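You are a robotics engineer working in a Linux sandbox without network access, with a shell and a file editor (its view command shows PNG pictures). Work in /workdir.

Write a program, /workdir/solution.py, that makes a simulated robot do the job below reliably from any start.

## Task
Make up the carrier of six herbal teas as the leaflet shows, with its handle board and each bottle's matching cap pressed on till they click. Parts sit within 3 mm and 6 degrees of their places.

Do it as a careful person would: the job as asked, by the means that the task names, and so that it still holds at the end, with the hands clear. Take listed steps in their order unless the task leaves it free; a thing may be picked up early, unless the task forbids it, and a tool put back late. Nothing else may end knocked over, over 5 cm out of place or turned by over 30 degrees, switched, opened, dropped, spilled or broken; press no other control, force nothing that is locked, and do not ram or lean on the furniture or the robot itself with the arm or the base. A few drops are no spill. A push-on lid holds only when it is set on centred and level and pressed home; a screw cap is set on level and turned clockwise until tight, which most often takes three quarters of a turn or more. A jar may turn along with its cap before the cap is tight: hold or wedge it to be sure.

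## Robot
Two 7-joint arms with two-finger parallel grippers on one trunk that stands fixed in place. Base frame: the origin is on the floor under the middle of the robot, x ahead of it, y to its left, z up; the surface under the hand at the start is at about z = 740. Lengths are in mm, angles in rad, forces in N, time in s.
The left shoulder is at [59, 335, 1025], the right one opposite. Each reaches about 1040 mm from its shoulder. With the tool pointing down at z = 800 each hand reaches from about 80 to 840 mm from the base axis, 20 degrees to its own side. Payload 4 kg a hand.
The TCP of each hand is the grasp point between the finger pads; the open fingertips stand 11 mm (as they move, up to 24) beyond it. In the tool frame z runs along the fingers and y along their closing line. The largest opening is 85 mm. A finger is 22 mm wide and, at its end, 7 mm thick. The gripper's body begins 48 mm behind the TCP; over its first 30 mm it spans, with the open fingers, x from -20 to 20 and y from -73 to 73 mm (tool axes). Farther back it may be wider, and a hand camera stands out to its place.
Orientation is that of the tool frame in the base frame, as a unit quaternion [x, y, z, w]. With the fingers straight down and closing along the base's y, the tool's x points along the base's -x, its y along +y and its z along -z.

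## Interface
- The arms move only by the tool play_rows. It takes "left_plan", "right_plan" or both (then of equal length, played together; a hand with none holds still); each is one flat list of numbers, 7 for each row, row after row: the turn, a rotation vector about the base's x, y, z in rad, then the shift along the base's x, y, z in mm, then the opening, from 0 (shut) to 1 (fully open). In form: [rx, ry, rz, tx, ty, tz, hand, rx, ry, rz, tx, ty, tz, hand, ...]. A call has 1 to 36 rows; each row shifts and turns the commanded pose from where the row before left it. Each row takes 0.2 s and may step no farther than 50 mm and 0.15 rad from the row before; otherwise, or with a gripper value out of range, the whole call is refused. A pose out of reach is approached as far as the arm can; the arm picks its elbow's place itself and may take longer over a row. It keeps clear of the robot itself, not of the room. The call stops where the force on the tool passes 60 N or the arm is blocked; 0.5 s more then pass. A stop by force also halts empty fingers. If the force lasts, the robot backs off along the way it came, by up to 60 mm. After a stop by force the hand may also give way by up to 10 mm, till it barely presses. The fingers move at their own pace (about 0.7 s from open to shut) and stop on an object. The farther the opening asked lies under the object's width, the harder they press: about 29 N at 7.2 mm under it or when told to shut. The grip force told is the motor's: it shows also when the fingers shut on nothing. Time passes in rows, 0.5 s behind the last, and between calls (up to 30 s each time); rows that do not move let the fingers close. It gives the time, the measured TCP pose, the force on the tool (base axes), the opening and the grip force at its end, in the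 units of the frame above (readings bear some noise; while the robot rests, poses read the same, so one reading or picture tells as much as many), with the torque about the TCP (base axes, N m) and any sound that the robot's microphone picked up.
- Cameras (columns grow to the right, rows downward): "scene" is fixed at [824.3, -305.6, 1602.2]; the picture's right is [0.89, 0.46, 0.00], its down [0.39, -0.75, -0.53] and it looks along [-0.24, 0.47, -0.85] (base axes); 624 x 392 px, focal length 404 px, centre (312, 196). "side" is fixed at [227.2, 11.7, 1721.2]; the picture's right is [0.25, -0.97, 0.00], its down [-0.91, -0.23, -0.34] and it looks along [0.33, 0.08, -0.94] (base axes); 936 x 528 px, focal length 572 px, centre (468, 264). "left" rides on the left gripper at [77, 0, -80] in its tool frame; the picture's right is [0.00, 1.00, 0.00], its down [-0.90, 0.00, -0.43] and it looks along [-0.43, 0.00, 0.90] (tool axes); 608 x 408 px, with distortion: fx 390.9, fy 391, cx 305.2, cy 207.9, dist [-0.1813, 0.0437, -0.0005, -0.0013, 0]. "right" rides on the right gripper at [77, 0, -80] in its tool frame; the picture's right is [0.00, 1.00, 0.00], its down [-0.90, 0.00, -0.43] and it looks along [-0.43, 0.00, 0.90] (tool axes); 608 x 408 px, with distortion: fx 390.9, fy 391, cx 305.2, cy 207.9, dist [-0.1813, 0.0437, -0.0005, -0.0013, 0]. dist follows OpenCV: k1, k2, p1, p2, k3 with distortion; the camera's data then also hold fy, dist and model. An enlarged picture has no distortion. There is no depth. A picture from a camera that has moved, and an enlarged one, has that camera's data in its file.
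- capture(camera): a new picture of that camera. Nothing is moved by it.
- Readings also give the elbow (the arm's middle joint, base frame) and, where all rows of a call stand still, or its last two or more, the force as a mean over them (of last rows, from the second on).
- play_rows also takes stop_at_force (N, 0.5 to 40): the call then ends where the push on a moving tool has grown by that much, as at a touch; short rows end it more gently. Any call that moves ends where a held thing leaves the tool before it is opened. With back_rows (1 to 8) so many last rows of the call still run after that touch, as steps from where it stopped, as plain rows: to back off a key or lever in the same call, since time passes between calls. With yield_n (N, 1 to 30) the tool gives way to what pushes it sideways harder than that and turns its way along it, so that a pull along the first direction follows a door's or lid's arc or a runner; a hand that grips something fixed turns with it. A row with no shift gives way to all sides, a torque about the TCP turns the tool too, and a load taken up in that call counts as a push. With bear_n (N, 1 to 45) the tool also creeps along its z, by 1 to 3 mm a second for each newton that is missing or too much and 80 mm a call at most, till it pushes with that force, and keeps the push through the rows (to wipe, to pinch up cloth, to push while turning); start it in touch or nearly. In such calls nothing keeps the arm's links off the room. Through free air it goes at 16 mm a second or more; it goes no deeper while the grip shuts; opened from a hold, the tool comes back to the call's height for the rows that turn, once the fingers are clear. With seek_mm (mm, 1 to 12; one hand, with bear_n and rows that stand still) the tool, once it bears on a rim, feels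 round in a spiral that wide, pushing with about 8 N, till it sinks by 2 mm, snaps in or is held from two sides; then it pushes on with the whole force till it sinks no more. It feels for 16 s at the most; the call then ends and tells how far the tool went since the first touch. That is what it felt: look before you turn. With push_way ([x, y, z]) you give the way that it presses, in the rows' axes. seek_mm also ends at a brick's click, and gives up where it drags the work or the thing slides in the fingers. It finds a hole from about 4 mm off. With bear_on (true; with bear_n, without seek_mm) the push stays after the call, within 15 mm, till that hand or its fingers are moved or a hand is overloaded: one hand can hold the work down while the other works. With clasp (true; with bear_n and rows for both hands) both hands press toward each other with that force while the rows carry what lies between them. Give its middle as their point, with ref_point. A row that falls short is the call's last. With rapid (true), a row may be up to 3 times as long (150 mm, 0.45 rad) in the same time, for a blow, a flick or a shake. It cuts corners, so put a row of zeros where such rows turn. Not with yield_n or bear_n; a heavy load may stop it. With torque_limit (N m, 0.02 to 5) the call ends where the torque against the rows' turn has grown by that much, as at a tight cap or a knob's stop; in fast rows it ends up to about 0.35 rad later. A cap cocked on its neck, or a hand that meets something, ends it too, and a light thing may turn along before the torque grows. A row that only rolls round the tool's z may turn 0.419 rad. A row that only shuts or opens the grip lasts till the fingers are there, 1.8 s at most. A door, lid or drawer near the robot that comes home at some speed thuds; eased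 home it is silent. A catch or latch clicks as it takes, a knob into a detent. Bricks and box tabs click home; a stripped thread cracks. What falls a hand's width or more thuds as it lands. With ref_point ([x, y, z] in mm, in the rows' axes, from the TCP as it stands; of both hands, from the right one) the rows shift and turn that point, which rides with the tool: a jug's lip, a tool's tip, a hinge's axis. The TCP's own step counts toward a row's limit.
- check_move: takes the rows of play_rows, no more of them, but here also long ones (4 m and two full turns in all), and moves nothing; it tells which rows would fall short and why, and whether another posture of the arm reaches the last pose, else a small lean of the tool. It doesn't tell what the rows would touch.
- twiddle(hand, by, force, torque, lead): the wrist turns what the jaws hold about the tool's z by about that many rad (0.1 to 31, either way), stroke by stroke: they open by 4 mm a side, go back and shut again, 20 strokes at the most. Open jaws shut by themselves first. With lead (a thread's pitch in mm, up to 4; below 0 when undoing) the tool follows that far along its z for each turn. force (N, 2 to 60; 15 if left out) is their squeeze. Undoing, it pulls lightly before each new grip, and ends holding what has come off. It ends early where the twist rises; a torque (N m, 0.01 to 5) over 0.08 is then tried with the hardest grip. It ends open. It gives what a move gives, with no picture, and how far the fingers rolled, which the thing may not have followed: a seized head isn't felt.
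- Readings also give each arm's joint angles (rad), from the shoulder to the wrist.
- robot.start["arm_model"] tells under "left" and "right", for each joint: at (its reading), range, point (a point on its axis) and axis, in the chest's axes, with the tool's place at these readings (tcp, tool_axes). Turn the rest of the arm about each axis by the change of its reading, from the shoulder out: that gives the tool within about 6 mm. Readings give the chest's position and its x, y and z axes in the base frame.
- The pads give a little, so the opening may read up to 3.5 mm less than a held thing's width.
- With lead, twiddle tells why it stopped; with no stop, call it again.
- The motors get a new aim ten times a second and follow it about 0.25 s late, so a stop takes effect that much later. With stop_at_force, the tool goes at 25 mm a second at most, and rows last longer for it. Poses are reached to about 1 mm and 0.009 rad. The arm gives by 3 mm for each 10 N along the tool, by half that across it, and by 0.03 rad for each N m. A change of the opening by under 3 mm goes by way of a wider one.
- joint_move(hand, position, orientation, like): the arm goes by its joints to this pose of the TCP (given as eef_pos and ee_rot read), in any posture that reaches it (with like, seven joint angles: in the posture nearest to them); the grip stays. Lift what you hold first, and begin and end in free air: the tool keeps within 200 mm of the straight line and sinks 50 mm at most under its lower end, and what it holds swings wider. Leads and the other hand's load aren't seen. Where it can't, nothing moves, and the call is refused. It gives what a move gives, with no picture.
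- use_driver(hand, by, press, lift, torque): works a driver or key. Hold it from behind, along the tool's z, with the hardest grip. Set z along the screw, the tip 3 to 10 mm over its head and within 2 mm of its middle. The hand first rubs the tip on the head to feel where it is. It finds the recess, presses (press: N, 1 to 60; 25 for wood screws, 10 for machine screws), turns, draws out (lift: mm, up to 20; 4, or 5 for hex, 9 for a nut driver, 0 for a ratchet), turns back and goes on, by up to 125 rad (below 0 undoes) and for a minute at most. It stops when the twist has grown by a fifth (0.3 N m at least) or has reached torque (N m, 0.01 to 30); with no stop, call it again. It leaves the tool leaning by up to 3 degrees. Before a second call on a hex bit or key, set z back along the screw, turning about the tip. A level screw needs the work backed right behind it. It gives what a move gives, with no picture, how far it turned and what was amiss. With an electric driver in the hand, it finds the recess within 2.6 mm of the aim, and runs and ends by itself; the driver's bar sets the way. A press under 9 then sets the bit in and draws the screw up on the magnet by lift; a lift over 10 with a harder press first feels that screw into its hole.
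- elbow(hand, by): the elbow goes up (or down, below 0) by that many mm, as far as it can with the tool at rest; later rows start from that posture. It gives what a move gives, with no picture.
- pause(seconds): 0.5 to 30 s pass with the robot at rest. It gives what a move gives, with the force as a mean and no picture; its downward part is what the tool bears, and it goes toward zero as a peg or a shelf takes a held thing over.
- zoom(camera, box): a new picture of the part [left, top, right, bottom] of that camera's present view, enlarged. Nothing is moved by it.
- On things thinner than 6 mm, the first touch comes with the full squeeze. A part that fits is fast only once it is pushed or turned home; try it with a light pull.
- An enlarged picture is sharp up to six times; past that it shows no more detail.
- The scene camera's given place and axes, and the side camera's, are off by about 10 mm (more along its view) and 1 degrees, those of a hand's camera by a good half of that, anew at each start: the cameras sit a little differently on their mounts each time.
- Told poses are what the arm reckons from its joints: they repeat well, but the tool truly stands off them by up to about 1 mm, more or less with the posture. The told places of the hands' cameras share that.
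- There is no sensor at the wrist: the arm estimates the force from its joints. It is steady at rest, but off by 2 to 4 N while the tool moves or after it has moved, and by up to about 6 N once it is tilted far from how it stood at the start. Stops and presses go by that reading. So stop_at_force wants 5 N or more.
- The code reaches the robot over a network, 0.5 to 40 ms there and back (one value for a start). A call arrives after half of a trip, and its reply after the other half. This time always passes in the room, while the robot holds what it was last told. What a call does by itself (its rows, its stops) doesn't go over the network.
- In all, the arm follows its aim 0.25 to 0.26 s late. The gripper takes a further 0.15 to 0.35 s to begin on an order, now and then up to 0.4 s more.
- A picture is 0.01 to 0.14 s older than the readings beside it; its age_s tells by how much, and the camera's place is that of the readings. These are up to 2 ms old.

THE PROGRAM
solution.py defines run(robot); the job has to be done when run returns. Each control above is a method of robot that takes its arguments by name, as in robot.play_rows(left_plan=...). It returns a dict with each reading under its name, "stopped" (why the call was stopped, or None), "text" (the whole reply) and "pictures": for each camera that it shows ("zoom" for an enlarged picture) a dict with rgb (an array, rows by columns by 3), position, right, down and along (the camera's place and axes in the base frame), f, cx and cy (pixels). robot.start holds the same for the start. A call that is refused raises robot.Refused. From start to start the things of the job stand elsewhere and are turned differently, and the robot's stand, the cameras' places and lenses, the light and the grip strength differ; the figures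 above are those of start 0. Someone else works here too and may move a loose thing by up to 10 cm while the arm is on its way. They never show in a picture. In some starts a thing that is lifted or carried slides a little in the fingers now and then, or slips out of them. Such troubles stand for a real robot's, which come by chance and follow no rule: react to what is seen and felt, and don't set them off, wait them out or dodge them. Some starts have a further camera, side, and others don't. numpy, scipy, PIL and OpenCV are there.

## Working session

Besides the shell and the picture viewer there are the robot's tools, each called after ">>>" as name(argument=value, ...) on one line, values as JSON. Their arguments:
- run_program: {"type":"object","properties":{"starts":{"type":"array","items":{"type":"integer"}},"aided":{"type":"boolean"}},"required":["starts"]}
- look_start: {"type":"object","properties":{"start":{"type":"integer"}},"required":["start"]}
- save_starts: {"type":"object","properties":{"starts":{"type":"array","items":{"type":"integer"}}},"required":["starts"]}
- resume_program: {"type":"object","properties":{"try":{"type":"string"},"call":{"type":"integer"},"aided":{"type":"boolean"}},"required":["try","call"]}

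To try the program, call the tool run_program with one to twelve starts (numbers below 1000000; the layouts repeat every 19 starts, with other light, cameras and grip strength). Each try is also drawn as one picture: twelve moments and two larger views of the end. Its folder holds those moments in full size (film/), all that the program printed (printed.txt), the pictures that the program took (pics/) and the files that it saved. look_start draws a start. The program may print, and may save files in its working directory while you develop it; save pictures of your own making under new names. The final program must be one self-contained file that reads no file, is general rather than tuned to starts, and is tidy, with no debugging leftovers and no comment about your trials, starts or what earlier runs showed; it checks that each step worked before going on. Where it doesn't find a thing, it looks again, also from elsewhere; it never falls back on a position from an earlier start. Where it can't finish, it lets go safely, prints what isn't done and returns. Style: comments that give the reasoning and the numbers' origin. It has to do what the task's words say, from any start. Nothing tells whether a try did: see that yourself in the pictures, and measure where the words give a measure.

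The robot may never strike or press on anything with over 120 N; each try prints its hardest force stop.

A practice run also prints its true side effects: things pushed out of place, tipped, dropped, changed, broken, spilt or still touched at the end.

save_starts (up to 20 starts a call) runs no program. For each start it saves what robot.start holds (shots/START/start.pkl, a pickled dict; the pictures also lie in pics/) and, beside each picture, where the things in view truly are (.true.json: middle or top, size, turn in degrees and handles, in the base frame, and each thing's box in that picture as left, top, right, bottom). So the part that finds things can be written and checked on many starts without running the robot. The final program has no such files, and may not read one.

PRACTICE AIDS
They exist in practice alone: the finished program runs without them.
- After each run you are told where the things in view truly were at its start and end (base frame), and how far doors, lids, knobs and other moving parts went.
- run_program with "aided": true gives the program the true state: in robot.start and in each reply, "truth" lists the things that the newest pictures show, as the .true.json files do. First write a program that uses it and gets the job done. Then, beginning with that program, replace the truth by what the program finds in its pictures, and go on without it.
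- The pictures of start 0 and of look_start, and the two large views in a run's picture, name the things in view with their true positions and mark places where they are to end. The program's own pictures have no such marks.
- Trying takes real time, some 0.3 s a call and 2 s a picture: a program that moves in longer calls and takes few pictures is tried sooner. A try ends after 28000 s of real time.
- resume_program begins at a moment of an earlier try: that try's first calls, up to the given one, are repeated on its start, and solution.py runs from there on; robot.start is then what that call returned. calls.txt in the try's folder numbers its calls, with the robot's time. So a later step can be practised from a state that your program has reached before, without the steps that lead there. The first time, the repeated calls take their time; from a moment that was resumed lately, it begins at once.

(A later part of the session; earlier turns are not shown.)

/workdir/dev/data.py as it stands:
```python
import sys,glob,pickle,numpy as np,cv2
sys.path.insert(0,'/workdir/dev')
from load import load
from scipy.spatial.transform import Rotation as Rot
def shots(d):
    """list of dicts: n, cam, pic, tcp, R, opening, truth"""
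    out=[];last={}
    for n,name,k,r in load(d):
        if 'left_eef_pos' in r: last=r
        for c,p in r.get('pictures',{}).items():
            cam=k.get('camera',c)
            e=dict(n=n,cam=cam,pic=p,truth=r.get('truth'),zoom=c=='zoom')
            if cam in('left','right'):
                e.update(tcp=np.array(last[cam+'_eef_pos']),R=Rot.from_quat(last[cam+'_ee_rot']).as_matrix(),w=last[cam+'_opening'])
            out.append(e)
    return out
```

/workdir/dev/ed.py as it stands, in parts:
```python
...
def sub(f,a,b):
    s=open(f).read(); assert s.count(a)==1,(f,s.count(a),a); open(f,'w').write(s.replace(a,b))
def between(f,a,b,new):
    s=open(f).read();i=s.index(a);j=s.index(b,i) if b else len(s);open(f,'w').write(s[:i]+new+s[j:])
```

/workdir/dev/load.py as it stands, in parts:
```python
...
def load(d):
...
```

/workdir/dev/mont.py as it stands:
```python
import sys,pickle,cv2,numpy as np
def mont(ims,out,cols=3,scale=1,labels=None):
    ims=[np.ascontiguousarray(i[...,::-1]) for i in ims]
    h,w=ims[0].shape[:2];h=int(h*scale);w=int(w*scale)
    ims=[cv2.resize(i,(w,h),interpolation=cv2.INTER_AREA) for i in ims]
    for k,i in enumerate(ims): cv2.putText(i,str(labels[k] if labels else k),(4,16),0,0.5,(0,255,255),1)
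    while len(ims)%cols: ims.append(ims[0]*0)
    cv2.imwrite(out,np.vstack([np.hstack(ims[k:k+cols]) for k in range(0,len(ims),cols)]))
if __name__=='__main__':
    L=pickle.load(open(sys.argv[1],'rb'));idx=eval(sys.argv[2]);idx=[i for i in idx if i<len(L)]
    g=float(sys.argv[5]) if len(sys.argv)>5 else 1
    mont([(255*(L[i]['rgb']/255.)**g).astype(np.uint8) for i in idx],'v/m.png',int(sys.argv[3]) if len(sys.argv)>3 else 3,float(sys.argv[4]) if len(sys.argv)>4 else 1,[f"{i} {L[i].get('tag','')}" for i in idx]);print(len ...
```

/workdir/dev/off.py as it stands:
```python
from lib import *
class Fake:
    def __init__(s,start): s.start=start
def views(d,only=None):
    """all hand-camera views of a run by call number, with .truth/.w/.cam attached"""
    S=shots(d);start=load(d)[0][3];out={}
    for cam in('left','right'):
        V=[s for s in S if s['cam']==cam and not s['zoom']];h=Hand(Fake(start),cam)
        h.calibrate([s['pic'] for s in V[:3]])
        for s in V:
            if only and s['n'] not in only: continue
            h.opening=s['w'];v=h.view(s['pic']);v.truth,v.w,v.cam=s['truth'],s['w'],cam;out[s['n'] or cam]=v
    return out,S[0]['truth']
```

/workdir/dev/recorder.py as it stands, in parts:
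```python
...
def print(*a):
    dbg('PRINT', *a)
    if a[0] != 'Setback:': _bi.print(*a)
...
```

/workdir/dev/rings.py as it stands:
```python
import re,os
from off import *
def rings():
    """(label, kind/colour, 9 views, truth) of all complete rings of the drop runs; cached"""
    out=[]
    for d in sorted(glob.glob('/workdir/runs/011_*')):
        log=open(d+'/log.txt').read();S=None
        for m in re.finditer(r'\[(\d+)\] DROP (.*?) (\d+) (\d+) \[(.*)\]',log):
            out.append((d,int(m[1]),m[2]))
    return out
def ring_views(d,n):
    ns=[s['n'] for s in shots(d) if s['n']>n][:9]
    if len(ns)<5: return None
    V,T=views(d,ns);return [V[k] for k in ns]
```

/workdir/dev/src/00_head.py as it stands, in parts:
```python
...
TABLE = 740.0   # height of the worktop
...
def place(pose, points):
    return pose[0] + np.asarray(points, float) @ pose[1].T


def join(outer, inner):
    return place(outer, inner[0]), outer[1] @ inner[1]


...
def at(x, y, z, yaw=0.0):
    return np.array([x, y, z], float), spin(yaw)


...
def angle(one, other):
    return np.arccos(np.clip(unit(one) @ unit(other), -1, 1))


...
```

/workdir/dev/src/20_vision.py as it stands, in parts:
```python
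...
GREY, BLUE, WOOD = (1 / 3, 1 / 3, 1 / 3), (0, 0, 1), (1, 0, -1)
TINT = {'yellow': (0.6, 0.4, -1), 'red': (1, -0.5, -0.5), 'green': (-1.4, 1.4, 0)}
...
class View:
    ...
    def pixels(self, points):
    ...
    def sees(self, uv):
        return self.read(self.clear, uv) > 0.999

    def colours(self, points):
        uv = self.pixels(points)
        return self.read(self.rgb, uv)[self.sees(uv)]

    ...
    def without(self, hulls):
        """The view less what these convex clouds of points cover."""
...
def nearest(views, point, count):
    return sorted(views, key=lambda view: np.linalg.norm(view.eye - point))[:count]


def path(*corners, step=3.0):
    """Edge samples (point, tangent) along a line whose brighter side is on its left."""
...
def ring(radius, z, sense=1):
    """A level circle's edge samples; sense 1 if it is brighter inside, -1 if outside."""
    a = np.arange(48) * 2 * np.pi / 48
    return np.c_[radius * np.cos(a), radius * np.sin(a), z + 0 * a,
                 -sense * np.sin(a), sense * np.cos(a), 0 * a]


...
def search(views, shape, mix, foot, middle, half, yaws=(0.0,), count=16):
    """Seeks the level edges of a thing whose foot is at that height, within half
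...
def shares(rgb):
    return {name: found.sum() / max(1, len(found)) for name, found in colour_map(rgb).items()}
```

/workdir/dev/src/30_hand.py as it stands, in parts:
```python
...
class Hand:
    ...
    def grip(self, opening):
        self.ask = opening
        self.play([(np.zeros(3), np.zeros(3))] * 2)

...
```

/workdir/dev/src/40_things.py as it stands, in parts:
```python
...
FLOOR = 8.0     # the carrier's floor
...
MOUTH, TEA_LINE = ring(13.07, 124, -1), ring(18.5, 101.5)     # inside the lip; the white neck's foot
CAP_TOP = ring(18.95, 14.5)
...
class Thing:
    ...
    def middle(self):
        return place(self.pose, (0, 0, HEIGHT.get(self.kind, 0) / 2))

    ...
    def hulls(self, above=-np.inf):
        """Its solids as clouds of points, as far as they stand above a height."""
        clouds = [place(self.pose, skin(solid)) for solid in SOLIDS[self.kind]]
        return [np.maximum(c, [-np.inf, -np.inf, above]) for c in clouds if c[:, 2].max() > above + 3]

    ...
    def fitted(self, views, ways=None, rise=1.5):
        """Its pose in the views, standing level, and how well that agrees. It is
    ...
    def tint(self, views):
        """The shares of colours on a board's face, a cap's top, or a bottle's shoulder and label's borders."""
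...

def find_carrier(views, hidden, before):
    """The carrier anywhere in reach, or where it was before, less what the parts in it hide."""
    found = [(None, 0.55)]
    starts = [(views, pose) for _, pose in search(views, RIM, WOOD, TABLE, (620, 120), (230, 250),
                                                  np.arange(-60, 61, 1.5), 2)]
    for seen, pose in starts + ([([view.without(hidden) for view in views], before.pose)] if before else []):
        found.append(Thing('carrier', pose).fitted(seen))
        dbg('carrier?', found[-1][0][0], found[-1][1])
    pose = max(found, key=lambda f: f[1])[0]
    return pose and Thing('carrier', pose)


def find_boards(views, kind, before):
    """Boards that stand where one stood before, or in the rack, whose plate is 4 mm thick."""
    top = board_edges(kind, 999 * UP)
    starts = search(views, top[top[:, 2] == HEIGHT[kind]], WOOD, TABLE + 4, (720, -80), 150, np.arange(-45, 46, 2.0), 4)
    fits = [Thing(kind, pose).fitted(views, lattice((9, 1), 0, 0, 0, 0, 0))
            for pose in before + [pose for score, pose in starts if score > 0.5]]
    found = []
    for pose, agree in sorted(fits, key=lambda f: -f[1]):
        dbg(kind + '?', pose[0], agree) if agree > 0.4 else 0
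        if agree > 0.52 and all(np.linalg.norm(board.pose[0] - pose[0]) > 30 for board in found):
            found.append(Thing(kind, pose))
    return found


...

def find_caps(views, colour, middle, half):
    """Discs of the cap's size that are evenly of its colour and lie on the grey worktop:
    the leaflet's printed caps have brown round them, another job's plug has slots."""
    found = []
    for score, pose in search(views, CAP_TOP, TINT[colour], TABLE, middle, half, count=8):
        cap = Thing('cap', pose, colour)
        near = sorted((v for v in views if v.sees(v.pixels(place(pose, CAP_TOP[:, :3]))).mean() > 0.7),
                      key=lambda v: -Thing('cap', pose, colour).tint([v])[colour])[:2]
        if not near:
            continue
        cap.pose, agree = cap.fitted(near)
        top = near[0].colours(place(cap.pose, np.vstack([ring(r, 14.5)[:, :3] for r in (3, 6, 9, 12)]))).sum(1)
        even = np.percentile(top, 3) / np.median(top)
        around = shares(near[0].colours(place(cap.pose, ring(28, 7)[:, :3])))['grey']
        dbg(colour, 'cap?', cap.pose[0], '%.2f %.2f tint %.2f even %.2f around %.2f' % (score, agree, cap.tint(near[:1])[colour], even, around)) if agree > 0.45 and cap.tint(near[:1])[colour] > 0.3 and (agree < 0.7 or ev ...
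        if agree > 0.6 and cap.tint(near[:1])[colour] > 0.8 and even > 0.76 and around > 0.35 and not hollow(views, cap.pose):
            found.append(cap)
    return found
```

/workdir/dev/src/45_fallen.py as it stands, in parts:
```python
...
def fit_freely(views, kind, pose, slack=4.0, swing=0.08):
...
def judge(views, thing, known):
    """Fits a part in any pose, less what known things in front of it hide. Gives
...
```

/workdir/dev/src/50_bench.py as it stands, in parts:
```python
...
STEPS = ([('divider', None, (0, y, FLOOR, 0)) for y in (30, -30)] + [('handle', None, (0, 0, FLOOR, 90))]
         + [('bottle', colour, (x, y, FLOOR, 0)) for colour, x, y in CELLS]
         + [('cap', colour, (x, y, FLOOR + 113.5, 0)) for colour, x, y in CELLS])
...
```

```bash
cd /workdir && ls -la --time-style=full-iso runs/015_start*/log.txt runs/014_start39/log.txt | awk '{print $7,$9}'; ls -d runs/* | wc -l; du -sh runs; df -h . | tail -1; grep -l "slipped" runs/*/log.txt | while read f; do awk -v f=$f '/DROP/{d=$1} /slipped/{if($1!=d)print f,$0}' $f; done | cut -c1-120
```

```text
20:24:35.707132199 runs/014_start39/log.txt
21:39:41.282929859 runs/015_start39/log.txt
21:09:01.499012482 runs/015_start40/log.txt
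21:07:07.043017622 runs/015_start43/log.txt
21:13:37.783418857 runs/015_start44/log.txt
77
3.4G	runs
/dev/vda        252G  5.7G   76G   7% /
runs/012_start2/log.txt [172] PRINT Setback: the red bottle has slipped out
runs/012_start2/log.txt [219] PRINT Setback: the green bottle has slipped out
runs/014_start44/log.txt [174] PRINT Setback: the handle has slipped out
runs/015_start40/log.txt [182] PRINT Setback: the divider has slipped out
```

```bash
cd /workdir/dev && cat lib.py events.py calls.py replay.py t_fall.py | cut -c1-220
```

```text
import glob,sys
for _f in sorted(glob.glob('/workdir/dev/src/*.py')): exec(compile(open(_f).read(),_f,'exec'),globals())
sys.path.insert(0,'/workdir/dev')
from data import shots,load
from mont import mont
import pickle,time
np.set_printoptions(precision=2,suppress=True,linewidth=200,sign=' ')
def dbg(*a): pass
def draw(view,shape,pose,im=None,k=3,col=(0,255,255)):
    if im is None: im=cv2.resize((255*(np.clip(view.rgb,0,255)/255.)**.6*(0.7+0.3*view.clear[...,None])).astype(np.uint8),None,fx=k,fy=k,interpolation=cv2.INTER_CUBIC)
    if callable(shape): shape=shape((view.eye-pose[0])@pose[1])
    for u,v in (view.pixels(place(pose,shape[:,:3]))+.5)*k-.5: cv2.circle(im,(int(round(u)),int(round(v))),1 if k>1 else 0,col,-1)
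    return im
from lib import *
def key(t): return t['name']
for d in sys.argv[1:]:
    print('==',d);L=load(d);last=None;ref={};known=[];held={'left':None,'right':None}
    for n,name,k,r in L:
        if 'left_eef_pos' in r:
            last=r
            h=[l for l in r.get('text','').splitlines() if l.startswith('heard') and 'thud' in l]
            if h: print('  ',n,'t%.0f'%r['time'],h,(r['stopped'] or '')[:60])
        if name not in('capture','start') or not r.get('truth'): continue
        tops={s:(np.array(last[s+'_eef_pos']),Rot.from_quat(last[s+'_ee_rot']).as_matrix(),last[s+'_opening'],last[s+'_grasp_force']) for s in held}
        for s,(p,R,w,f) in tops.items():
            if f<8 or w<2: ref.pop(s,None);continue
            C=[(np.linalg.norm(np.array([*t['centre'][:2],t['foot_top_z'][1]])-p),i) for i,t in enumerate(r['truth']) if any(x in t['name'] for x in('tea','cap','divider','handle'))]
            if not C or min(C)[0]>45: continue
            t=r['truth'][min(C)[1]];o=(np.array(t['centre'])-p)@R
            if s not in ref: ref[s]=(o,R,o,t['name'])
            elif np.linalg.norm(o-ref[s][2])>2.4 and t['name']==ref[s][3]:
                print('  ',n,'t%.0f'%last['time'],'in hand',t['name'],'shift (grip-time world)',np.round(ref[s][1]@(o-ref[s][0]),1),'tilt',t['tilt'],'w',w);ref[s]=(ref[s][0],ref[s][1],o,t['name'])
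        for t in r['truth']:
            c=np.array(t['centre'])
            if c[2]>812 and 'handle' not in t['name'] or c[2]>831: continue
            same=[q for q in known if q[0]==t['name']]
            if any(np.linalg.norm(q[1]-c)<4 for q in same): continue
            if n>0 and not (('tea' in t['name'] and abs(c[2]-810)<2) or ('divider' in t['name'] and abs(c[2]-781)<2 and t['tilt']<3)) and (len(same)>=(2 if any(x in t['name'] for x in('tea','bottle cap','divider')) else 
                print('  ',n,'t%.0f'%last['time'],'new place',t['name'],c,'yaw',t['yaw'],'tilt',t['tilt'],'L',np.round(tops['left'][0]))
            known.append((t['name'],c))
from lib import *
L=load(sys.argv[1]);a,b=int(sys.argv[2]),int(sys.argv[3])
for n,name,k,r in L:
    if not a<=n<=b: continue
    if 'refused' in r: print(n,name,'REFUSED',r['refused'][:200]);continue
    side=[s for s in('left','right') if s+'_plan' in k or k.get('hand')==s]
    if not side: print(n,name,k.get('camera',''));continue
    s=side[0];R=Rot.from_quat(r[s+'_ee_rot']).as_matrix()
    ex=[l for l in r['text'].splitlines() if l.startswith('heard')]
    print(n,s[0],len(k.get(s+'_plan',[]))//7,'t%.0f'%r['time'],np.round(r[s+'_eef_pos']).astype(int),'yaw%.0f tilt%.0f'%((heading(-R[:,1])+90)%360-180,np.degrees(np.arccos(-R[2,2]))),'w%.1f'%r[s+'_opening'],'F',np.round(
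"""replays a recorded run through the current source; stops (raises Stop) when call `until` is asked for"""
from lib import *
class Stop(BaseException): pass
class Replay:
    class Refused(Exception): pass
    def __init__(s,d,until):
        s.L=load(d);s.start=s.L[0][3];s.n=0;s.until=until
    def __getattr__(s,name):
        def call(**k):
            s.n+=1
            if s.n>=s.until or s.n>=len(s.L): raise Stop()
            n,nm,kk,r=s.L[s.n]
            if nm!=name: print('DIVERGED at',n,nm,name);raise Stop()
            if 'refused' in r: raise s.Refused(r['refused'])
            return r
        return call
def replay(d,until,extra=None):
    import lib
    if extra: exec(open('/workdir/dev/%s.py'%extra).read(),lib.__dict__)
    r=Replay(d,until);job=lib.Job(r)
    try: job.work()
    except Stop: pass
    job.robot=job.left.robot=job.right.robot=None
    return job,r
from rings import *
def known(truth,carrier):
    out=[Thing('rack',at(749,-75,744))];rest=[]
    for t in truth:
        k='carrier' if 'carrier' in t['name'] else 'cap' if 'cap' in t['name'] else 'bottle' if 'tea' in t['name'] else 'divider' if 'divider' in t['name'] else 'handle'
        c=t['centre']
        if t['tilt']>2 or k in OUTLINE and not(abs(c[0]-749)<9 and abs(t['yaw'])<2 or abs(c[2]-781)<1.5): rest.append((k,t));continue
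        out.append(Thing(k,at(c[0],c[1],c[2]-HEIGHT[k]/2+0.5,t['yaw']+90*(k=='carrier')),t['name'].split()[0] if k=='cap' else None))
    return out,rest
ims=[];lab=[]
for d,n,name in rings():
    if len(sys.argv)>1 and not any(a in d[-2:]+':%d'%n for a in sys.argv[1:]): continue
    f='/tmp/ring_%s_%d.pkl'%(d[-2:],n)
    if not os.path.exists(f):
        V=ring_views(d,n)
        pickle.dump((V,stereo(V[:5])) if V else (None,None),open(f,'wb'))
    V,P=pickle.load(open(f,'rb'))
    if not V: continue
    T={(t['name'],tuple(np.round(np.array(t['centre'])/12))):t for v in V for t in v.truth}
    K,rest=known(T.values(),None);kind=name.split()[-1]
    tr=[t for k,t in rest if k==kind]
    t0=time.time()
    a,th=find_fallen([V[0],*V[5:]] if len(V)>5 else V,P,kind,name.split()[0] if ' ' in name else None,K)
    print(d[-2:],n,name,'%.1fs'%(time.time()-t0),'truth',[(t['centre'],t['tilt']) for t in tr[-1:]],'-> %.2f'%a,*((place(th.pose,(0,0,HEIGHT[kind]/2)).round(1),'tilt %.0f'%np.degrees(np.arccos(th.pose[1][2,2])),'%.2f'%th
    if a: ims.append(draw(V[0],lambda e:silhouette(kind,e),th.pose,k=1));lab.append(d[-2:]+':%d'%n)
mont(ims,'v/m.png',4,0.7,lab)
```

```bash
cd /workdir/dev && cat > /tmp/a.py <<'E'
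import sys;sys.path.insert(0,'/workdir/dev')
from lib import *
ims=[];lab=[]
for d,ns in (('015_start39',range(334,344)),('015_start40',range(76,85)),('015_start44',range(84,99)),('015_start44',range(192,206))):
    S=[s for s in shots('/workdir/runs/'+d) if s['n'] in ns]
    print(d,[s['n'] for s in S])
    for s in ([S[0]] if d[-2:]!='44' else [S[0],S[-1]]): ims.append((255*(s['pic']['rgb']/255.)**.7).astype(np.uint8));lab.append(d[-2:]+':%d'%s['n'])
mont(ims,'/workdir/v/m.png',3,1,lab)
E
python /tmp/a.py
```

```text
015_start39 [335, 337, 339, 341, 343]
015_start40 [76, 78, 80, 82, 84]
015_start44 [85, 87, 89, 91, 93, 96]
015_start44 [193, 195, 197, 199, 201, 204]
```

View /workdir/v/m.png

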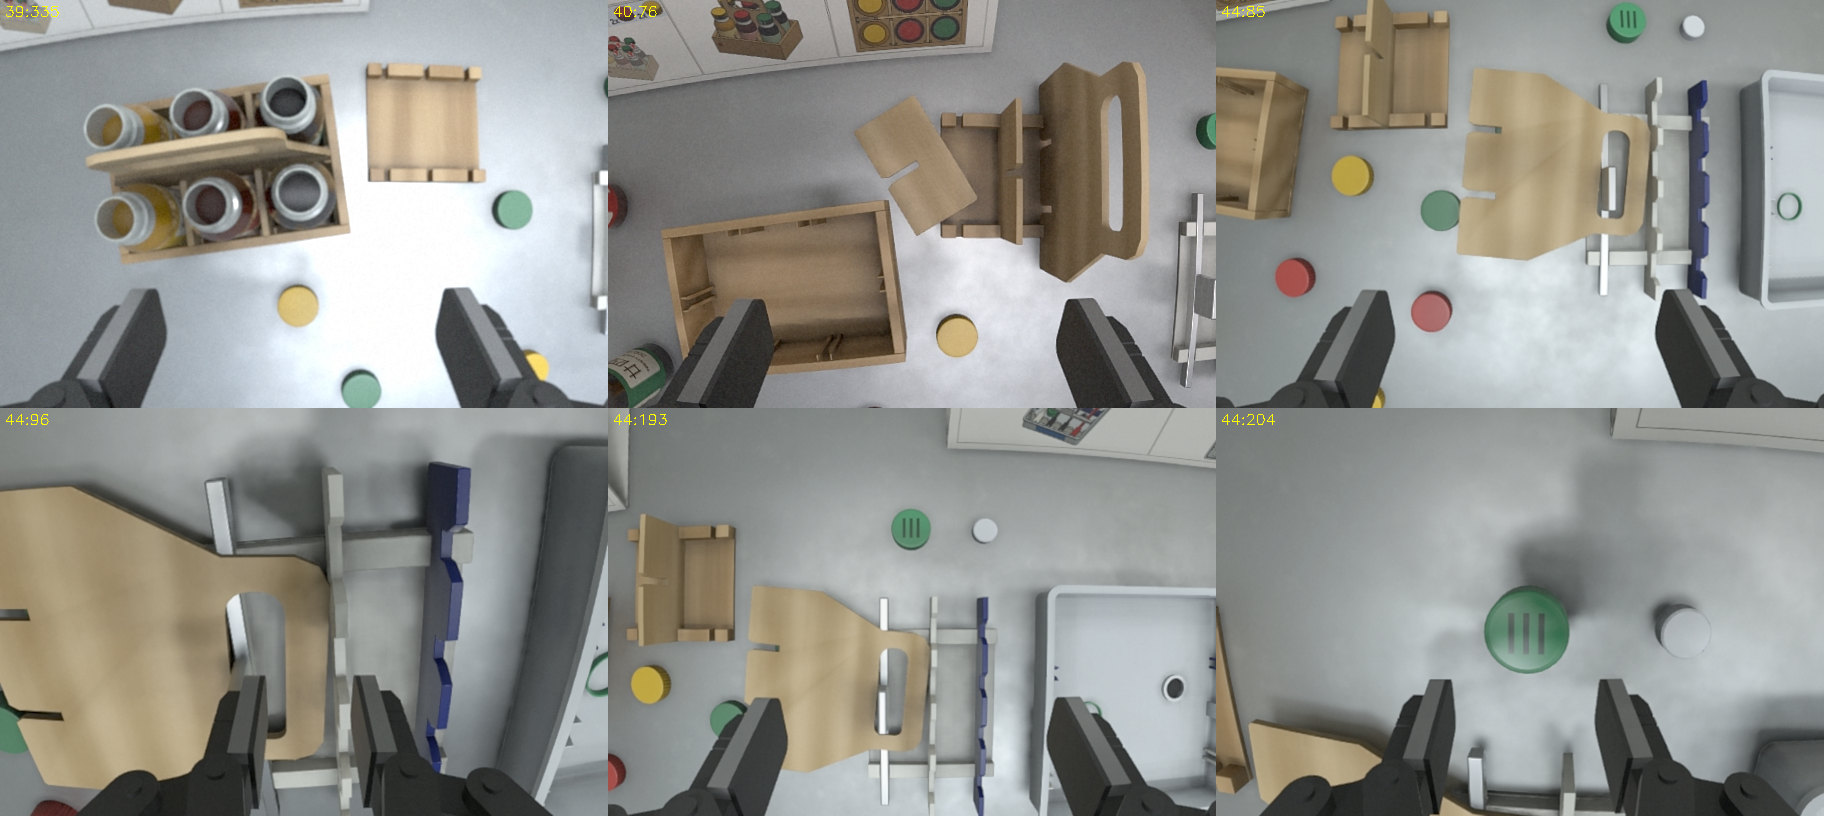

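```bash
cd /workdir/dev && cat > slips.py <<'E'
from lib import *
import os
for d in sys.argv[1:]:
    if not os.path.exists(d+'/rec.pkl'): continue
    f=open(d+'/rec.pkl','rb');grip={};prev=None
    while True:
        try: n,name,k,r=pickle.load(f)
        except Exception: break
        if 'left_eef_pos' not in r: continue
        for s in('left','right'):
            held=r[s+'_grasp_force']>8 and r[s+'_opening']>2
            if held and s not in grip: grip[s]=(r['time'],np.array(r[s+'_eef_pos']),r[s+'_opening'])
            if s in grip and not held:
                t,p,w=grip.pop(s)
                if 'left the tool' in (r.get('stopped') or '') and max(k.get(s+'_plan',[1])[6::7])==0:
                    print(d[-12:],n,s,'w%.0f'%w,'after %.1fs'%(r['time']-t),'from',p.round(),'moved',(np.array(r[s+'_eef_pos'])-p).round())
E
python slips.py ../runs/01[0-5]* ../runs/00[4-9]*
```

```text
s/010_start5 52 right w5 after 2.1s from [ 739. -115.  915.] moved [ -0.  -0. 129.]
s/010_start8 242 left w38 after 2.3s from [424. -73. 767.] moved [  0.  -0. 161.]
s/012_start2 172 left w30 after 2.0s from [ 642.  386.  878.] moved [   0.    0.  115.]
s/012_start2 219 left w30 after 2.3s from [ 552.  278.  878.] moved [ -0.   0. 148.]
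/014_start44 174 right w5 after 2.8s from [ 413.   76.  912.] moved [ 38. -10.  92.]
/015_start40 182 left w5 after 2.5s from [743. -75. 812.] moved [-18.  39.  90.]
s/009_start4 29 left w5 after 4.8s from [743. -35. 813.] moved [-122.  188.  185.]
```

```bash
cd /workdir/dev
cat > /tmp/b.py <<'E'
import sys;sys.path.insert(0,'/workdir/dev')
from off import *
def rings_(pose): return place(pose, np.vstack([ring(r, 14.5)[:, :3] for r in (3, 6, 9, 12)]))
V,T=views('/workdir/runs/015_start44',set(range(180,206))|set(range(250,262)))
for nm,p in (('plug',at(798.4,-303.3,743.5)),('plug',at(799.5,-304.3,740)),('cap',at(509.7,-197.8,740)),('red',at(517,-115,740))):
    out=[]
    for n,v in V.items():
        c=v.colours(rings_(p)).sum(1)
        if len(c)==192 and max(shares(v.colours(rings_(p)))[k] for k in TINT)>.8: out.append('%s:%.0f:%.2f'%(n,np.linalg.norm(v.eye-p[0]),np.percentile(c,3)/np.median(c)))
    print(nm,out)
V,T=views('/workdir/runs/015_start39',set(range(305,344)))
car=Thing('carrier',at(700,107,740,8));K=[car]
for kind,col,(x,y,z,yaw) in STEPS[:8]: K.append(Thing(kind,join(car.pose,at(x,y,z,yaw)),col))
W=[V[335]]+nearest([v for n,v in V.items() if n<333],V[335].eye,5)
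th=Thing('bottle',at(679,44,748),'green')
print(judge(W,th,K),th.pose[0],th.tint(W))
hid=[h for t in K for h in t.hulls(th.middle()[2]+6)]
print(fit_freely([v.without(hid) for v in W],'bottle',at(679,44,748))[1],Thing('bottle',at(679,44,748)).fitted(W))
print([(s,p[0]) for s,p in search(W,MOUTH,BLUE,TABLE+FLOOR,car.pose[0],100,count=6)])
E
python /tmp/b.py
```

```text
plug ['182:404:0.61', '184:392:0.58', '186:415:0.62', '188:422:0.61', '190:399:0.63', '193:380:0.68', '195:373:0.71', '197:382:0.63', '199:390:0.63', '201:381:0.68', '204:180:0.67']
plug ['182:408:0.61', '184:396:0.60', '186:418:0.63', '188:425:0.63', '190:402:0.63', '193:383:0.67', '195:377:0.71', '197:386:0.64', '199:394:0.62', '201:385:0.68', '204:183:0.69']
cap ['250:420:0.65', '253:405:0.81', '255:421:0.71', '257:404:0.81', '261:410:0.74']
red ['250:405:0.96', '184:432:0.98', '186:408:0.96', '255:432:0.98', '257:408:0.96']
0.0 [ 678.74   41.91  749.44] {'yellow': np.float64(0.06572769953051644), 'red': np.float64(0.09389671361502347), 'green': np.float64(0.018779342723004695), 'wood': np.float64(0.3333333333333333), 'grey': np.float64(0.3615023474178404)}
0.622356495468278 ((array([ 679.37,   43.74,  748.75]), array([[ 1.,  0.,  0.],
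       [ 0.,  1.,  0.],
       [ 0.,  0.,  1.]])), np.float64(0.7852760736196319))
[(np.float64(0.9016975164413452), array([ 722.5,  171.5,  748. ])), (np.float64(0.9006551504135132), array([ 737.5,   51.5,  748. ])), (np.float64(0.8820054531097412), array([ 662.5,  162.5,  748. ])), (np.float64(0.8527427315711975), array([ 730.,  110.,  748.])), (np.float64(0.8404456377029419), array([ 679.,   44.,  748.])), (np.float64(0.8352159261703491), array([ 671.5,  101. ,  748. ]))]
```

```bash
cd /workdir && grep -h "cap?" runs/01[0-5]*/log.txt | sed 's/\[ */[/g' | awk '{for(i=1;i<=NF;i++){if($i=="even")e=$(i+1); if($i=="tint"){t=$(i+1);a=$(i-1)}; if($i=="around")r=$(i+1)}; y=$5; if(a>0.6&&t>0.8&&r>0.35) printf "%s %.2f\n", (y<-240?"far":"near"), int(e*50)/50}' | sort | uniq -c | awk '{printf "%s:%s:%s  ",$2,$3,$1}'; echo; grep -H "cap?" runs/01[0-5]*/log.txt | sed 's/\[ */[/g' | awk '{for(i=1;i<=NF;i++){if($i=="even")e=$(i+1); if($i=="tint"){t=$(i+1);a=$(i-1)}; if($i=="around")r=$(i+1)}; y=$5; if(a>0.6&&t>0.8&&r>0.35&&y>-240&&e<0.85) print}' | cut -c1-130 | awk '!s[$1$2int($5/10)]++' | head -14
```

```text
far:0.60:1  far:0.62:2  far:0.64:1  far:0.74:3  far:0.76:2  near:0.18:2  near:0.68:1  near:0.70:1  near:0.78:6  near:0.80:9  near:0.84:2  near:0.86:3  near:0.88:4  near:0.96:5  near:0.98:2  
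runs/010_start23/log.txt:[296] green cap? [597.19 -167.14  740.59] 0.80 1.00 tint 1.00 even 0.80 around 1.00
runs/010_start23/log.txt:[324] green cap? [597.79 -166.19  740.18] 0.81 1.00 tint 1.00 even 0.80 around 1.00
runs/010_start5/log.txt:[266] yellow cap? [482.08  61.1  740.17] 0.92 1.00 tint 1.00 even 0.80 around 1.00
runs/010_start7/log.txt:[216] yellow cap? [479.69 -157.58  740.61] 0.92 1.00 tint 1.00 even 0.84 around 1.00
runs/013_start39/log.txt:[438] green cap? [535.17 -26.63 740.59] 0.81 0.85 tint 1.00 even 0.19 around 1.00
runs/013_start39/log.txt:[451] green cap? [535.17 -26.63 740.59] 0.81 0.85 tint 1.00 even 0.19 around 1.00
runs/015_start44/log.txt:[236] green cap? [506.66 -199.02  739.04] 0.85 0.74 tint 1.00 even 0.69 around 1.00
runs/015_start44/log.txt:[250] green cap? [506.68 -199.    739.11] 0.85 0.74 tint 1.00 even 0.70 around 1.00
runs/015_start44/log.txt:[476] green cap? [448.72 -173.23  740.41] 0.85 0.64 tint 1.00 even 0.79 around 1.00
runs/015_start44/log.txt:[489] green cap? [448.72 -173.23  740.41] 0.85 0.64 tint 1.00 even 0.79 around 1.00
runs/015_start44/log.txt:[523] green cap? [448.77 -173.58  739.94] 0.85 0.65 tint 1.00 even 0.79 around 1.00
runs/015_start44/log.txt:[537] green cap? [448.77 -173.58  739.94] 0.85 0.65 tint 1.00 even 0.79 around 1.00
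runs/015_start44/log.txt:[618] green cap? [449.18 -173.31  740.01] 0.86 0.64 tint 1.00 even 0.81 around 1.00
runs/015_start44/log.txt:[631] green cap? [449.18 -173.31  740.01] 0.85 0.64 tint 1.00 even 0.81 around 1.00
```

```bash
cd /workdir/dev && cat > /tmp/b.py <<'E'
import sys;sys.path.insert(0,'/workdir/dev')
from off import *
def rings_(pose): return place(pose, np.vstack([ring(r, 14.5)[:, :3] for r in (3, 6, 9, 12)]))
def show(V,nm,p,col):
    out=[]
    for n,v in V.items():
        c=v.colours(rings_(p))
        if len(c)==192 and shares(c)[col]>.8:
            t=c@TINT[col];out.append('%.0f:%.2f/%.2f'%(np.linalg.norm(v.eye-p[0]),np.percentile(c.sum(1),3)/np.median(c.sum(1)),np.percentile(t,3)/np.median(t)))
    print(nm,*out[:12])
V,T=views('/workdir/runs/015_start44',set(range(180,206))|set(range(225,262))|set(range(605,632)))
show(V,'plug',at(799.5,-304.3,740),'green');show(V,'plug',at(506.7,-199,740),'green');show(V,'plug',at(449,-173.3,740),'green');show(V,'red',at(517,-115,740),'red')
V,T=views('/workdir/runs/010_start23',set(range(0,30))|set(range(290,330)));show(V,'cap',at(597.5,-166.7,740),'green')
V,T=views('/workdir/runs/010_start5',set(range(0,30))|set(range(250,270)));show(V,'cap',at(482,61,740),'yellow')
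V,T=views('/workdir/runs/010_start7',set(range(0,30))|set(range(200,220)));show(V,'cap',at(479.7,-157.6,740),'yellow')
E
python /tmp/b.py
```

```text
plug 408:0.61/0.69 396:0.60/0.69 418:0.63/0.72 425:0.63/0.73 402:0.63/0.69 383:0.67/0.64 377:0.71/0.60 386:0.64/0.67 394:0.62/0.65 385:0.68/0.63 183:0.69/0.23
plug 459:0.70/0.74 435:0.71/0.57 524:0.69/0.76 420:0.67/0.64 406:0.81/0.67 405:0.79/0.66 410:0.76/0.68
plug 442:0.80/0.69 519:0.64/0.80 448:0.74/0.75
red 444:0.96/0.95 414:0.95/0.97 474:0.97/0.98 424:0.94/0.94 405:0.96/0.97 445:0.97/0.95 413:0.96/0.96 475:0.97/0.98 424:0.94/0.94 405:0.95/0.97 432:0.98/0.98 408:0.96/0.93
cap 432:0.93/0.84 429:0.97/0.95 513:0.99/0.98 419:0.98/0.98 323:0.80/0.96 431:0.93/0.84 428:0.97/0.94 512:0.98/0.98 418:0.97/0.95 313:0.80/0.92 167:0.86/0.88 486:0.98/0.95
cap 396:0.98/0.97 452:0.99/0.97 481:0.99/0.98 430:0.98/0.98 414:0.99/0.99 256:0.80/0.94 146:0.94/0.89 445:0.97/0.98
cap 436:0.99/0.97 510:0.99/0.99 436:0.99/0.98 509:0.99/0.99 309:0.84/0.91 158:0.88/0.90 451:0.97/0.98 384:0.99/0.98 458:0.98/0.99
```

```bash
cd /workdir/dev && cat ed.py && cat > /tmp/e.py <<'E'
import sys;sys.path.insert(0,'/workdir/dev')
from ed import *
sub(T,'''def find_carrier(''','''def slotted(views, pose, colour):
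    """Whether what is taken for a cap is the other job's plug of like size. That has slots,
    a quarter darker and duller than the rest; a gleam on a cap changes only one of the two."""
    top, ratios = place(pose, np.vstack([ring(r, 14.5)[:, :3] for r in (3, 6, 9, 12)])), []
    for view in views:
        rgb = view.colours(top)
        if len(rgb) == len(top) and shares(rgb)[colour] > 0.8 and angle(view.eye - top[0], pose[1][:, 2]) < 0.9:
            ratios.append(max(np.percentile(v, 3) / np.median(v) for v in (rgb.sum(1), rgb @ TINT[colour])))
    return bool(ratios) and np.median(ratios) < 0.86


def find_carrier(''')
between(T,'def find_caps(','    return found\n'.join(['','']) and '        if agree > 0.6 and cap.tint','''def find_caps(views, colour, middle, half):
    """Discs of the cap's size and colour that lie top up on the grey worktop:
    the leaflet's printed caps have brown round them."""
    found = []
    for _, pose in search(views, CAP_TOP, TINT[colour], TABLE, middle, half, count=8):
        cap = Thing('cap', pose, colour)
        near = sorted((v for v in views if v.sees(v.pixels(place(pose, CAP_TOP[:, :3]))).mean() > 0.7),
                      key=lambda v: -cap.tint([v])[colour])[:2]
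        if not near:
            continue
        cap.pose, agree = cap.fitted(near)
        around = shares(near[0].colours(place(cap.pose, ring(28, 7)[:, :3])))['grey']
''')
E
python /tmp/e.py; tail -22 src/40_things.py
```

```text
H='/workdir/dev/src/30_hand.py';B='/workdir/dev/src/50_bench.py';R='/workdir/dev/src/60_rescue.py';J='/workdir/dev/src/70_job.py';T='/workdir/dev/src/40_things.py';F='/workdir/dev/src/45_fallen.py';V='/workdir/dev/src/20_vision.py';P='/workdir/dev/src/00_head.py'
def sub(f,a,b):
    s=open(f).read(); assert s.count(a)==1,(f,s.count(a),a); open(f,'w').write(s.replace(a,b))
def between(f,a,b,new):
    s=open(f).read();i=s.index(a);j=s.index(b,i) if b else len(s);open(f,'w').write(s[:i]+new+s[j:])
        dbg('bottle?', bottle.pose[0], '%.2f %.2f' % (score, agree), {k: round(float(v), 2) for k, v in tint.items()}) if 0.42 < agree < 0.7 else 0
        if agree > sure and tint['grey'] < 0.85:
            bottle.colour = tea(tint)
            found.append((agree, bottle))
    return [bottle for _, bottle in sorted(found, key=lambda f: -f[0])]


def find_caps(views, colour, middle, half):
    """Discs of the cap's size and colour that lie top up on the grey worktop:
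    the leaflet's printed caps have brown round them."""
    found = []
    for _, pose in search(views, CAP_TOP, TINT[colour], TABLE, middle, half, count=8):
        cap = Thing('cap', pose, colour)
        near = sorted((v for v in views if v.sees(v.pixels(place(pose, CAP_TOP[:, :3]))).mean() > 0.7),
                      key=lambda v: -cap.tint([v])[colour])[:2]
        if not near:
            continue
        cap.pose, agree = cap.fitted(near)
        around = shares(near[0].colours(place(cap.pose, ring(28, 7)[:, :3])))['grey']
        if agree > 0.6 and cap.tint(near[:1])[colour] > 0.8 and even > 0.76 and around > 0.35 and not hollow(views, cap.pose):
            found.append(cap)
    return found
```

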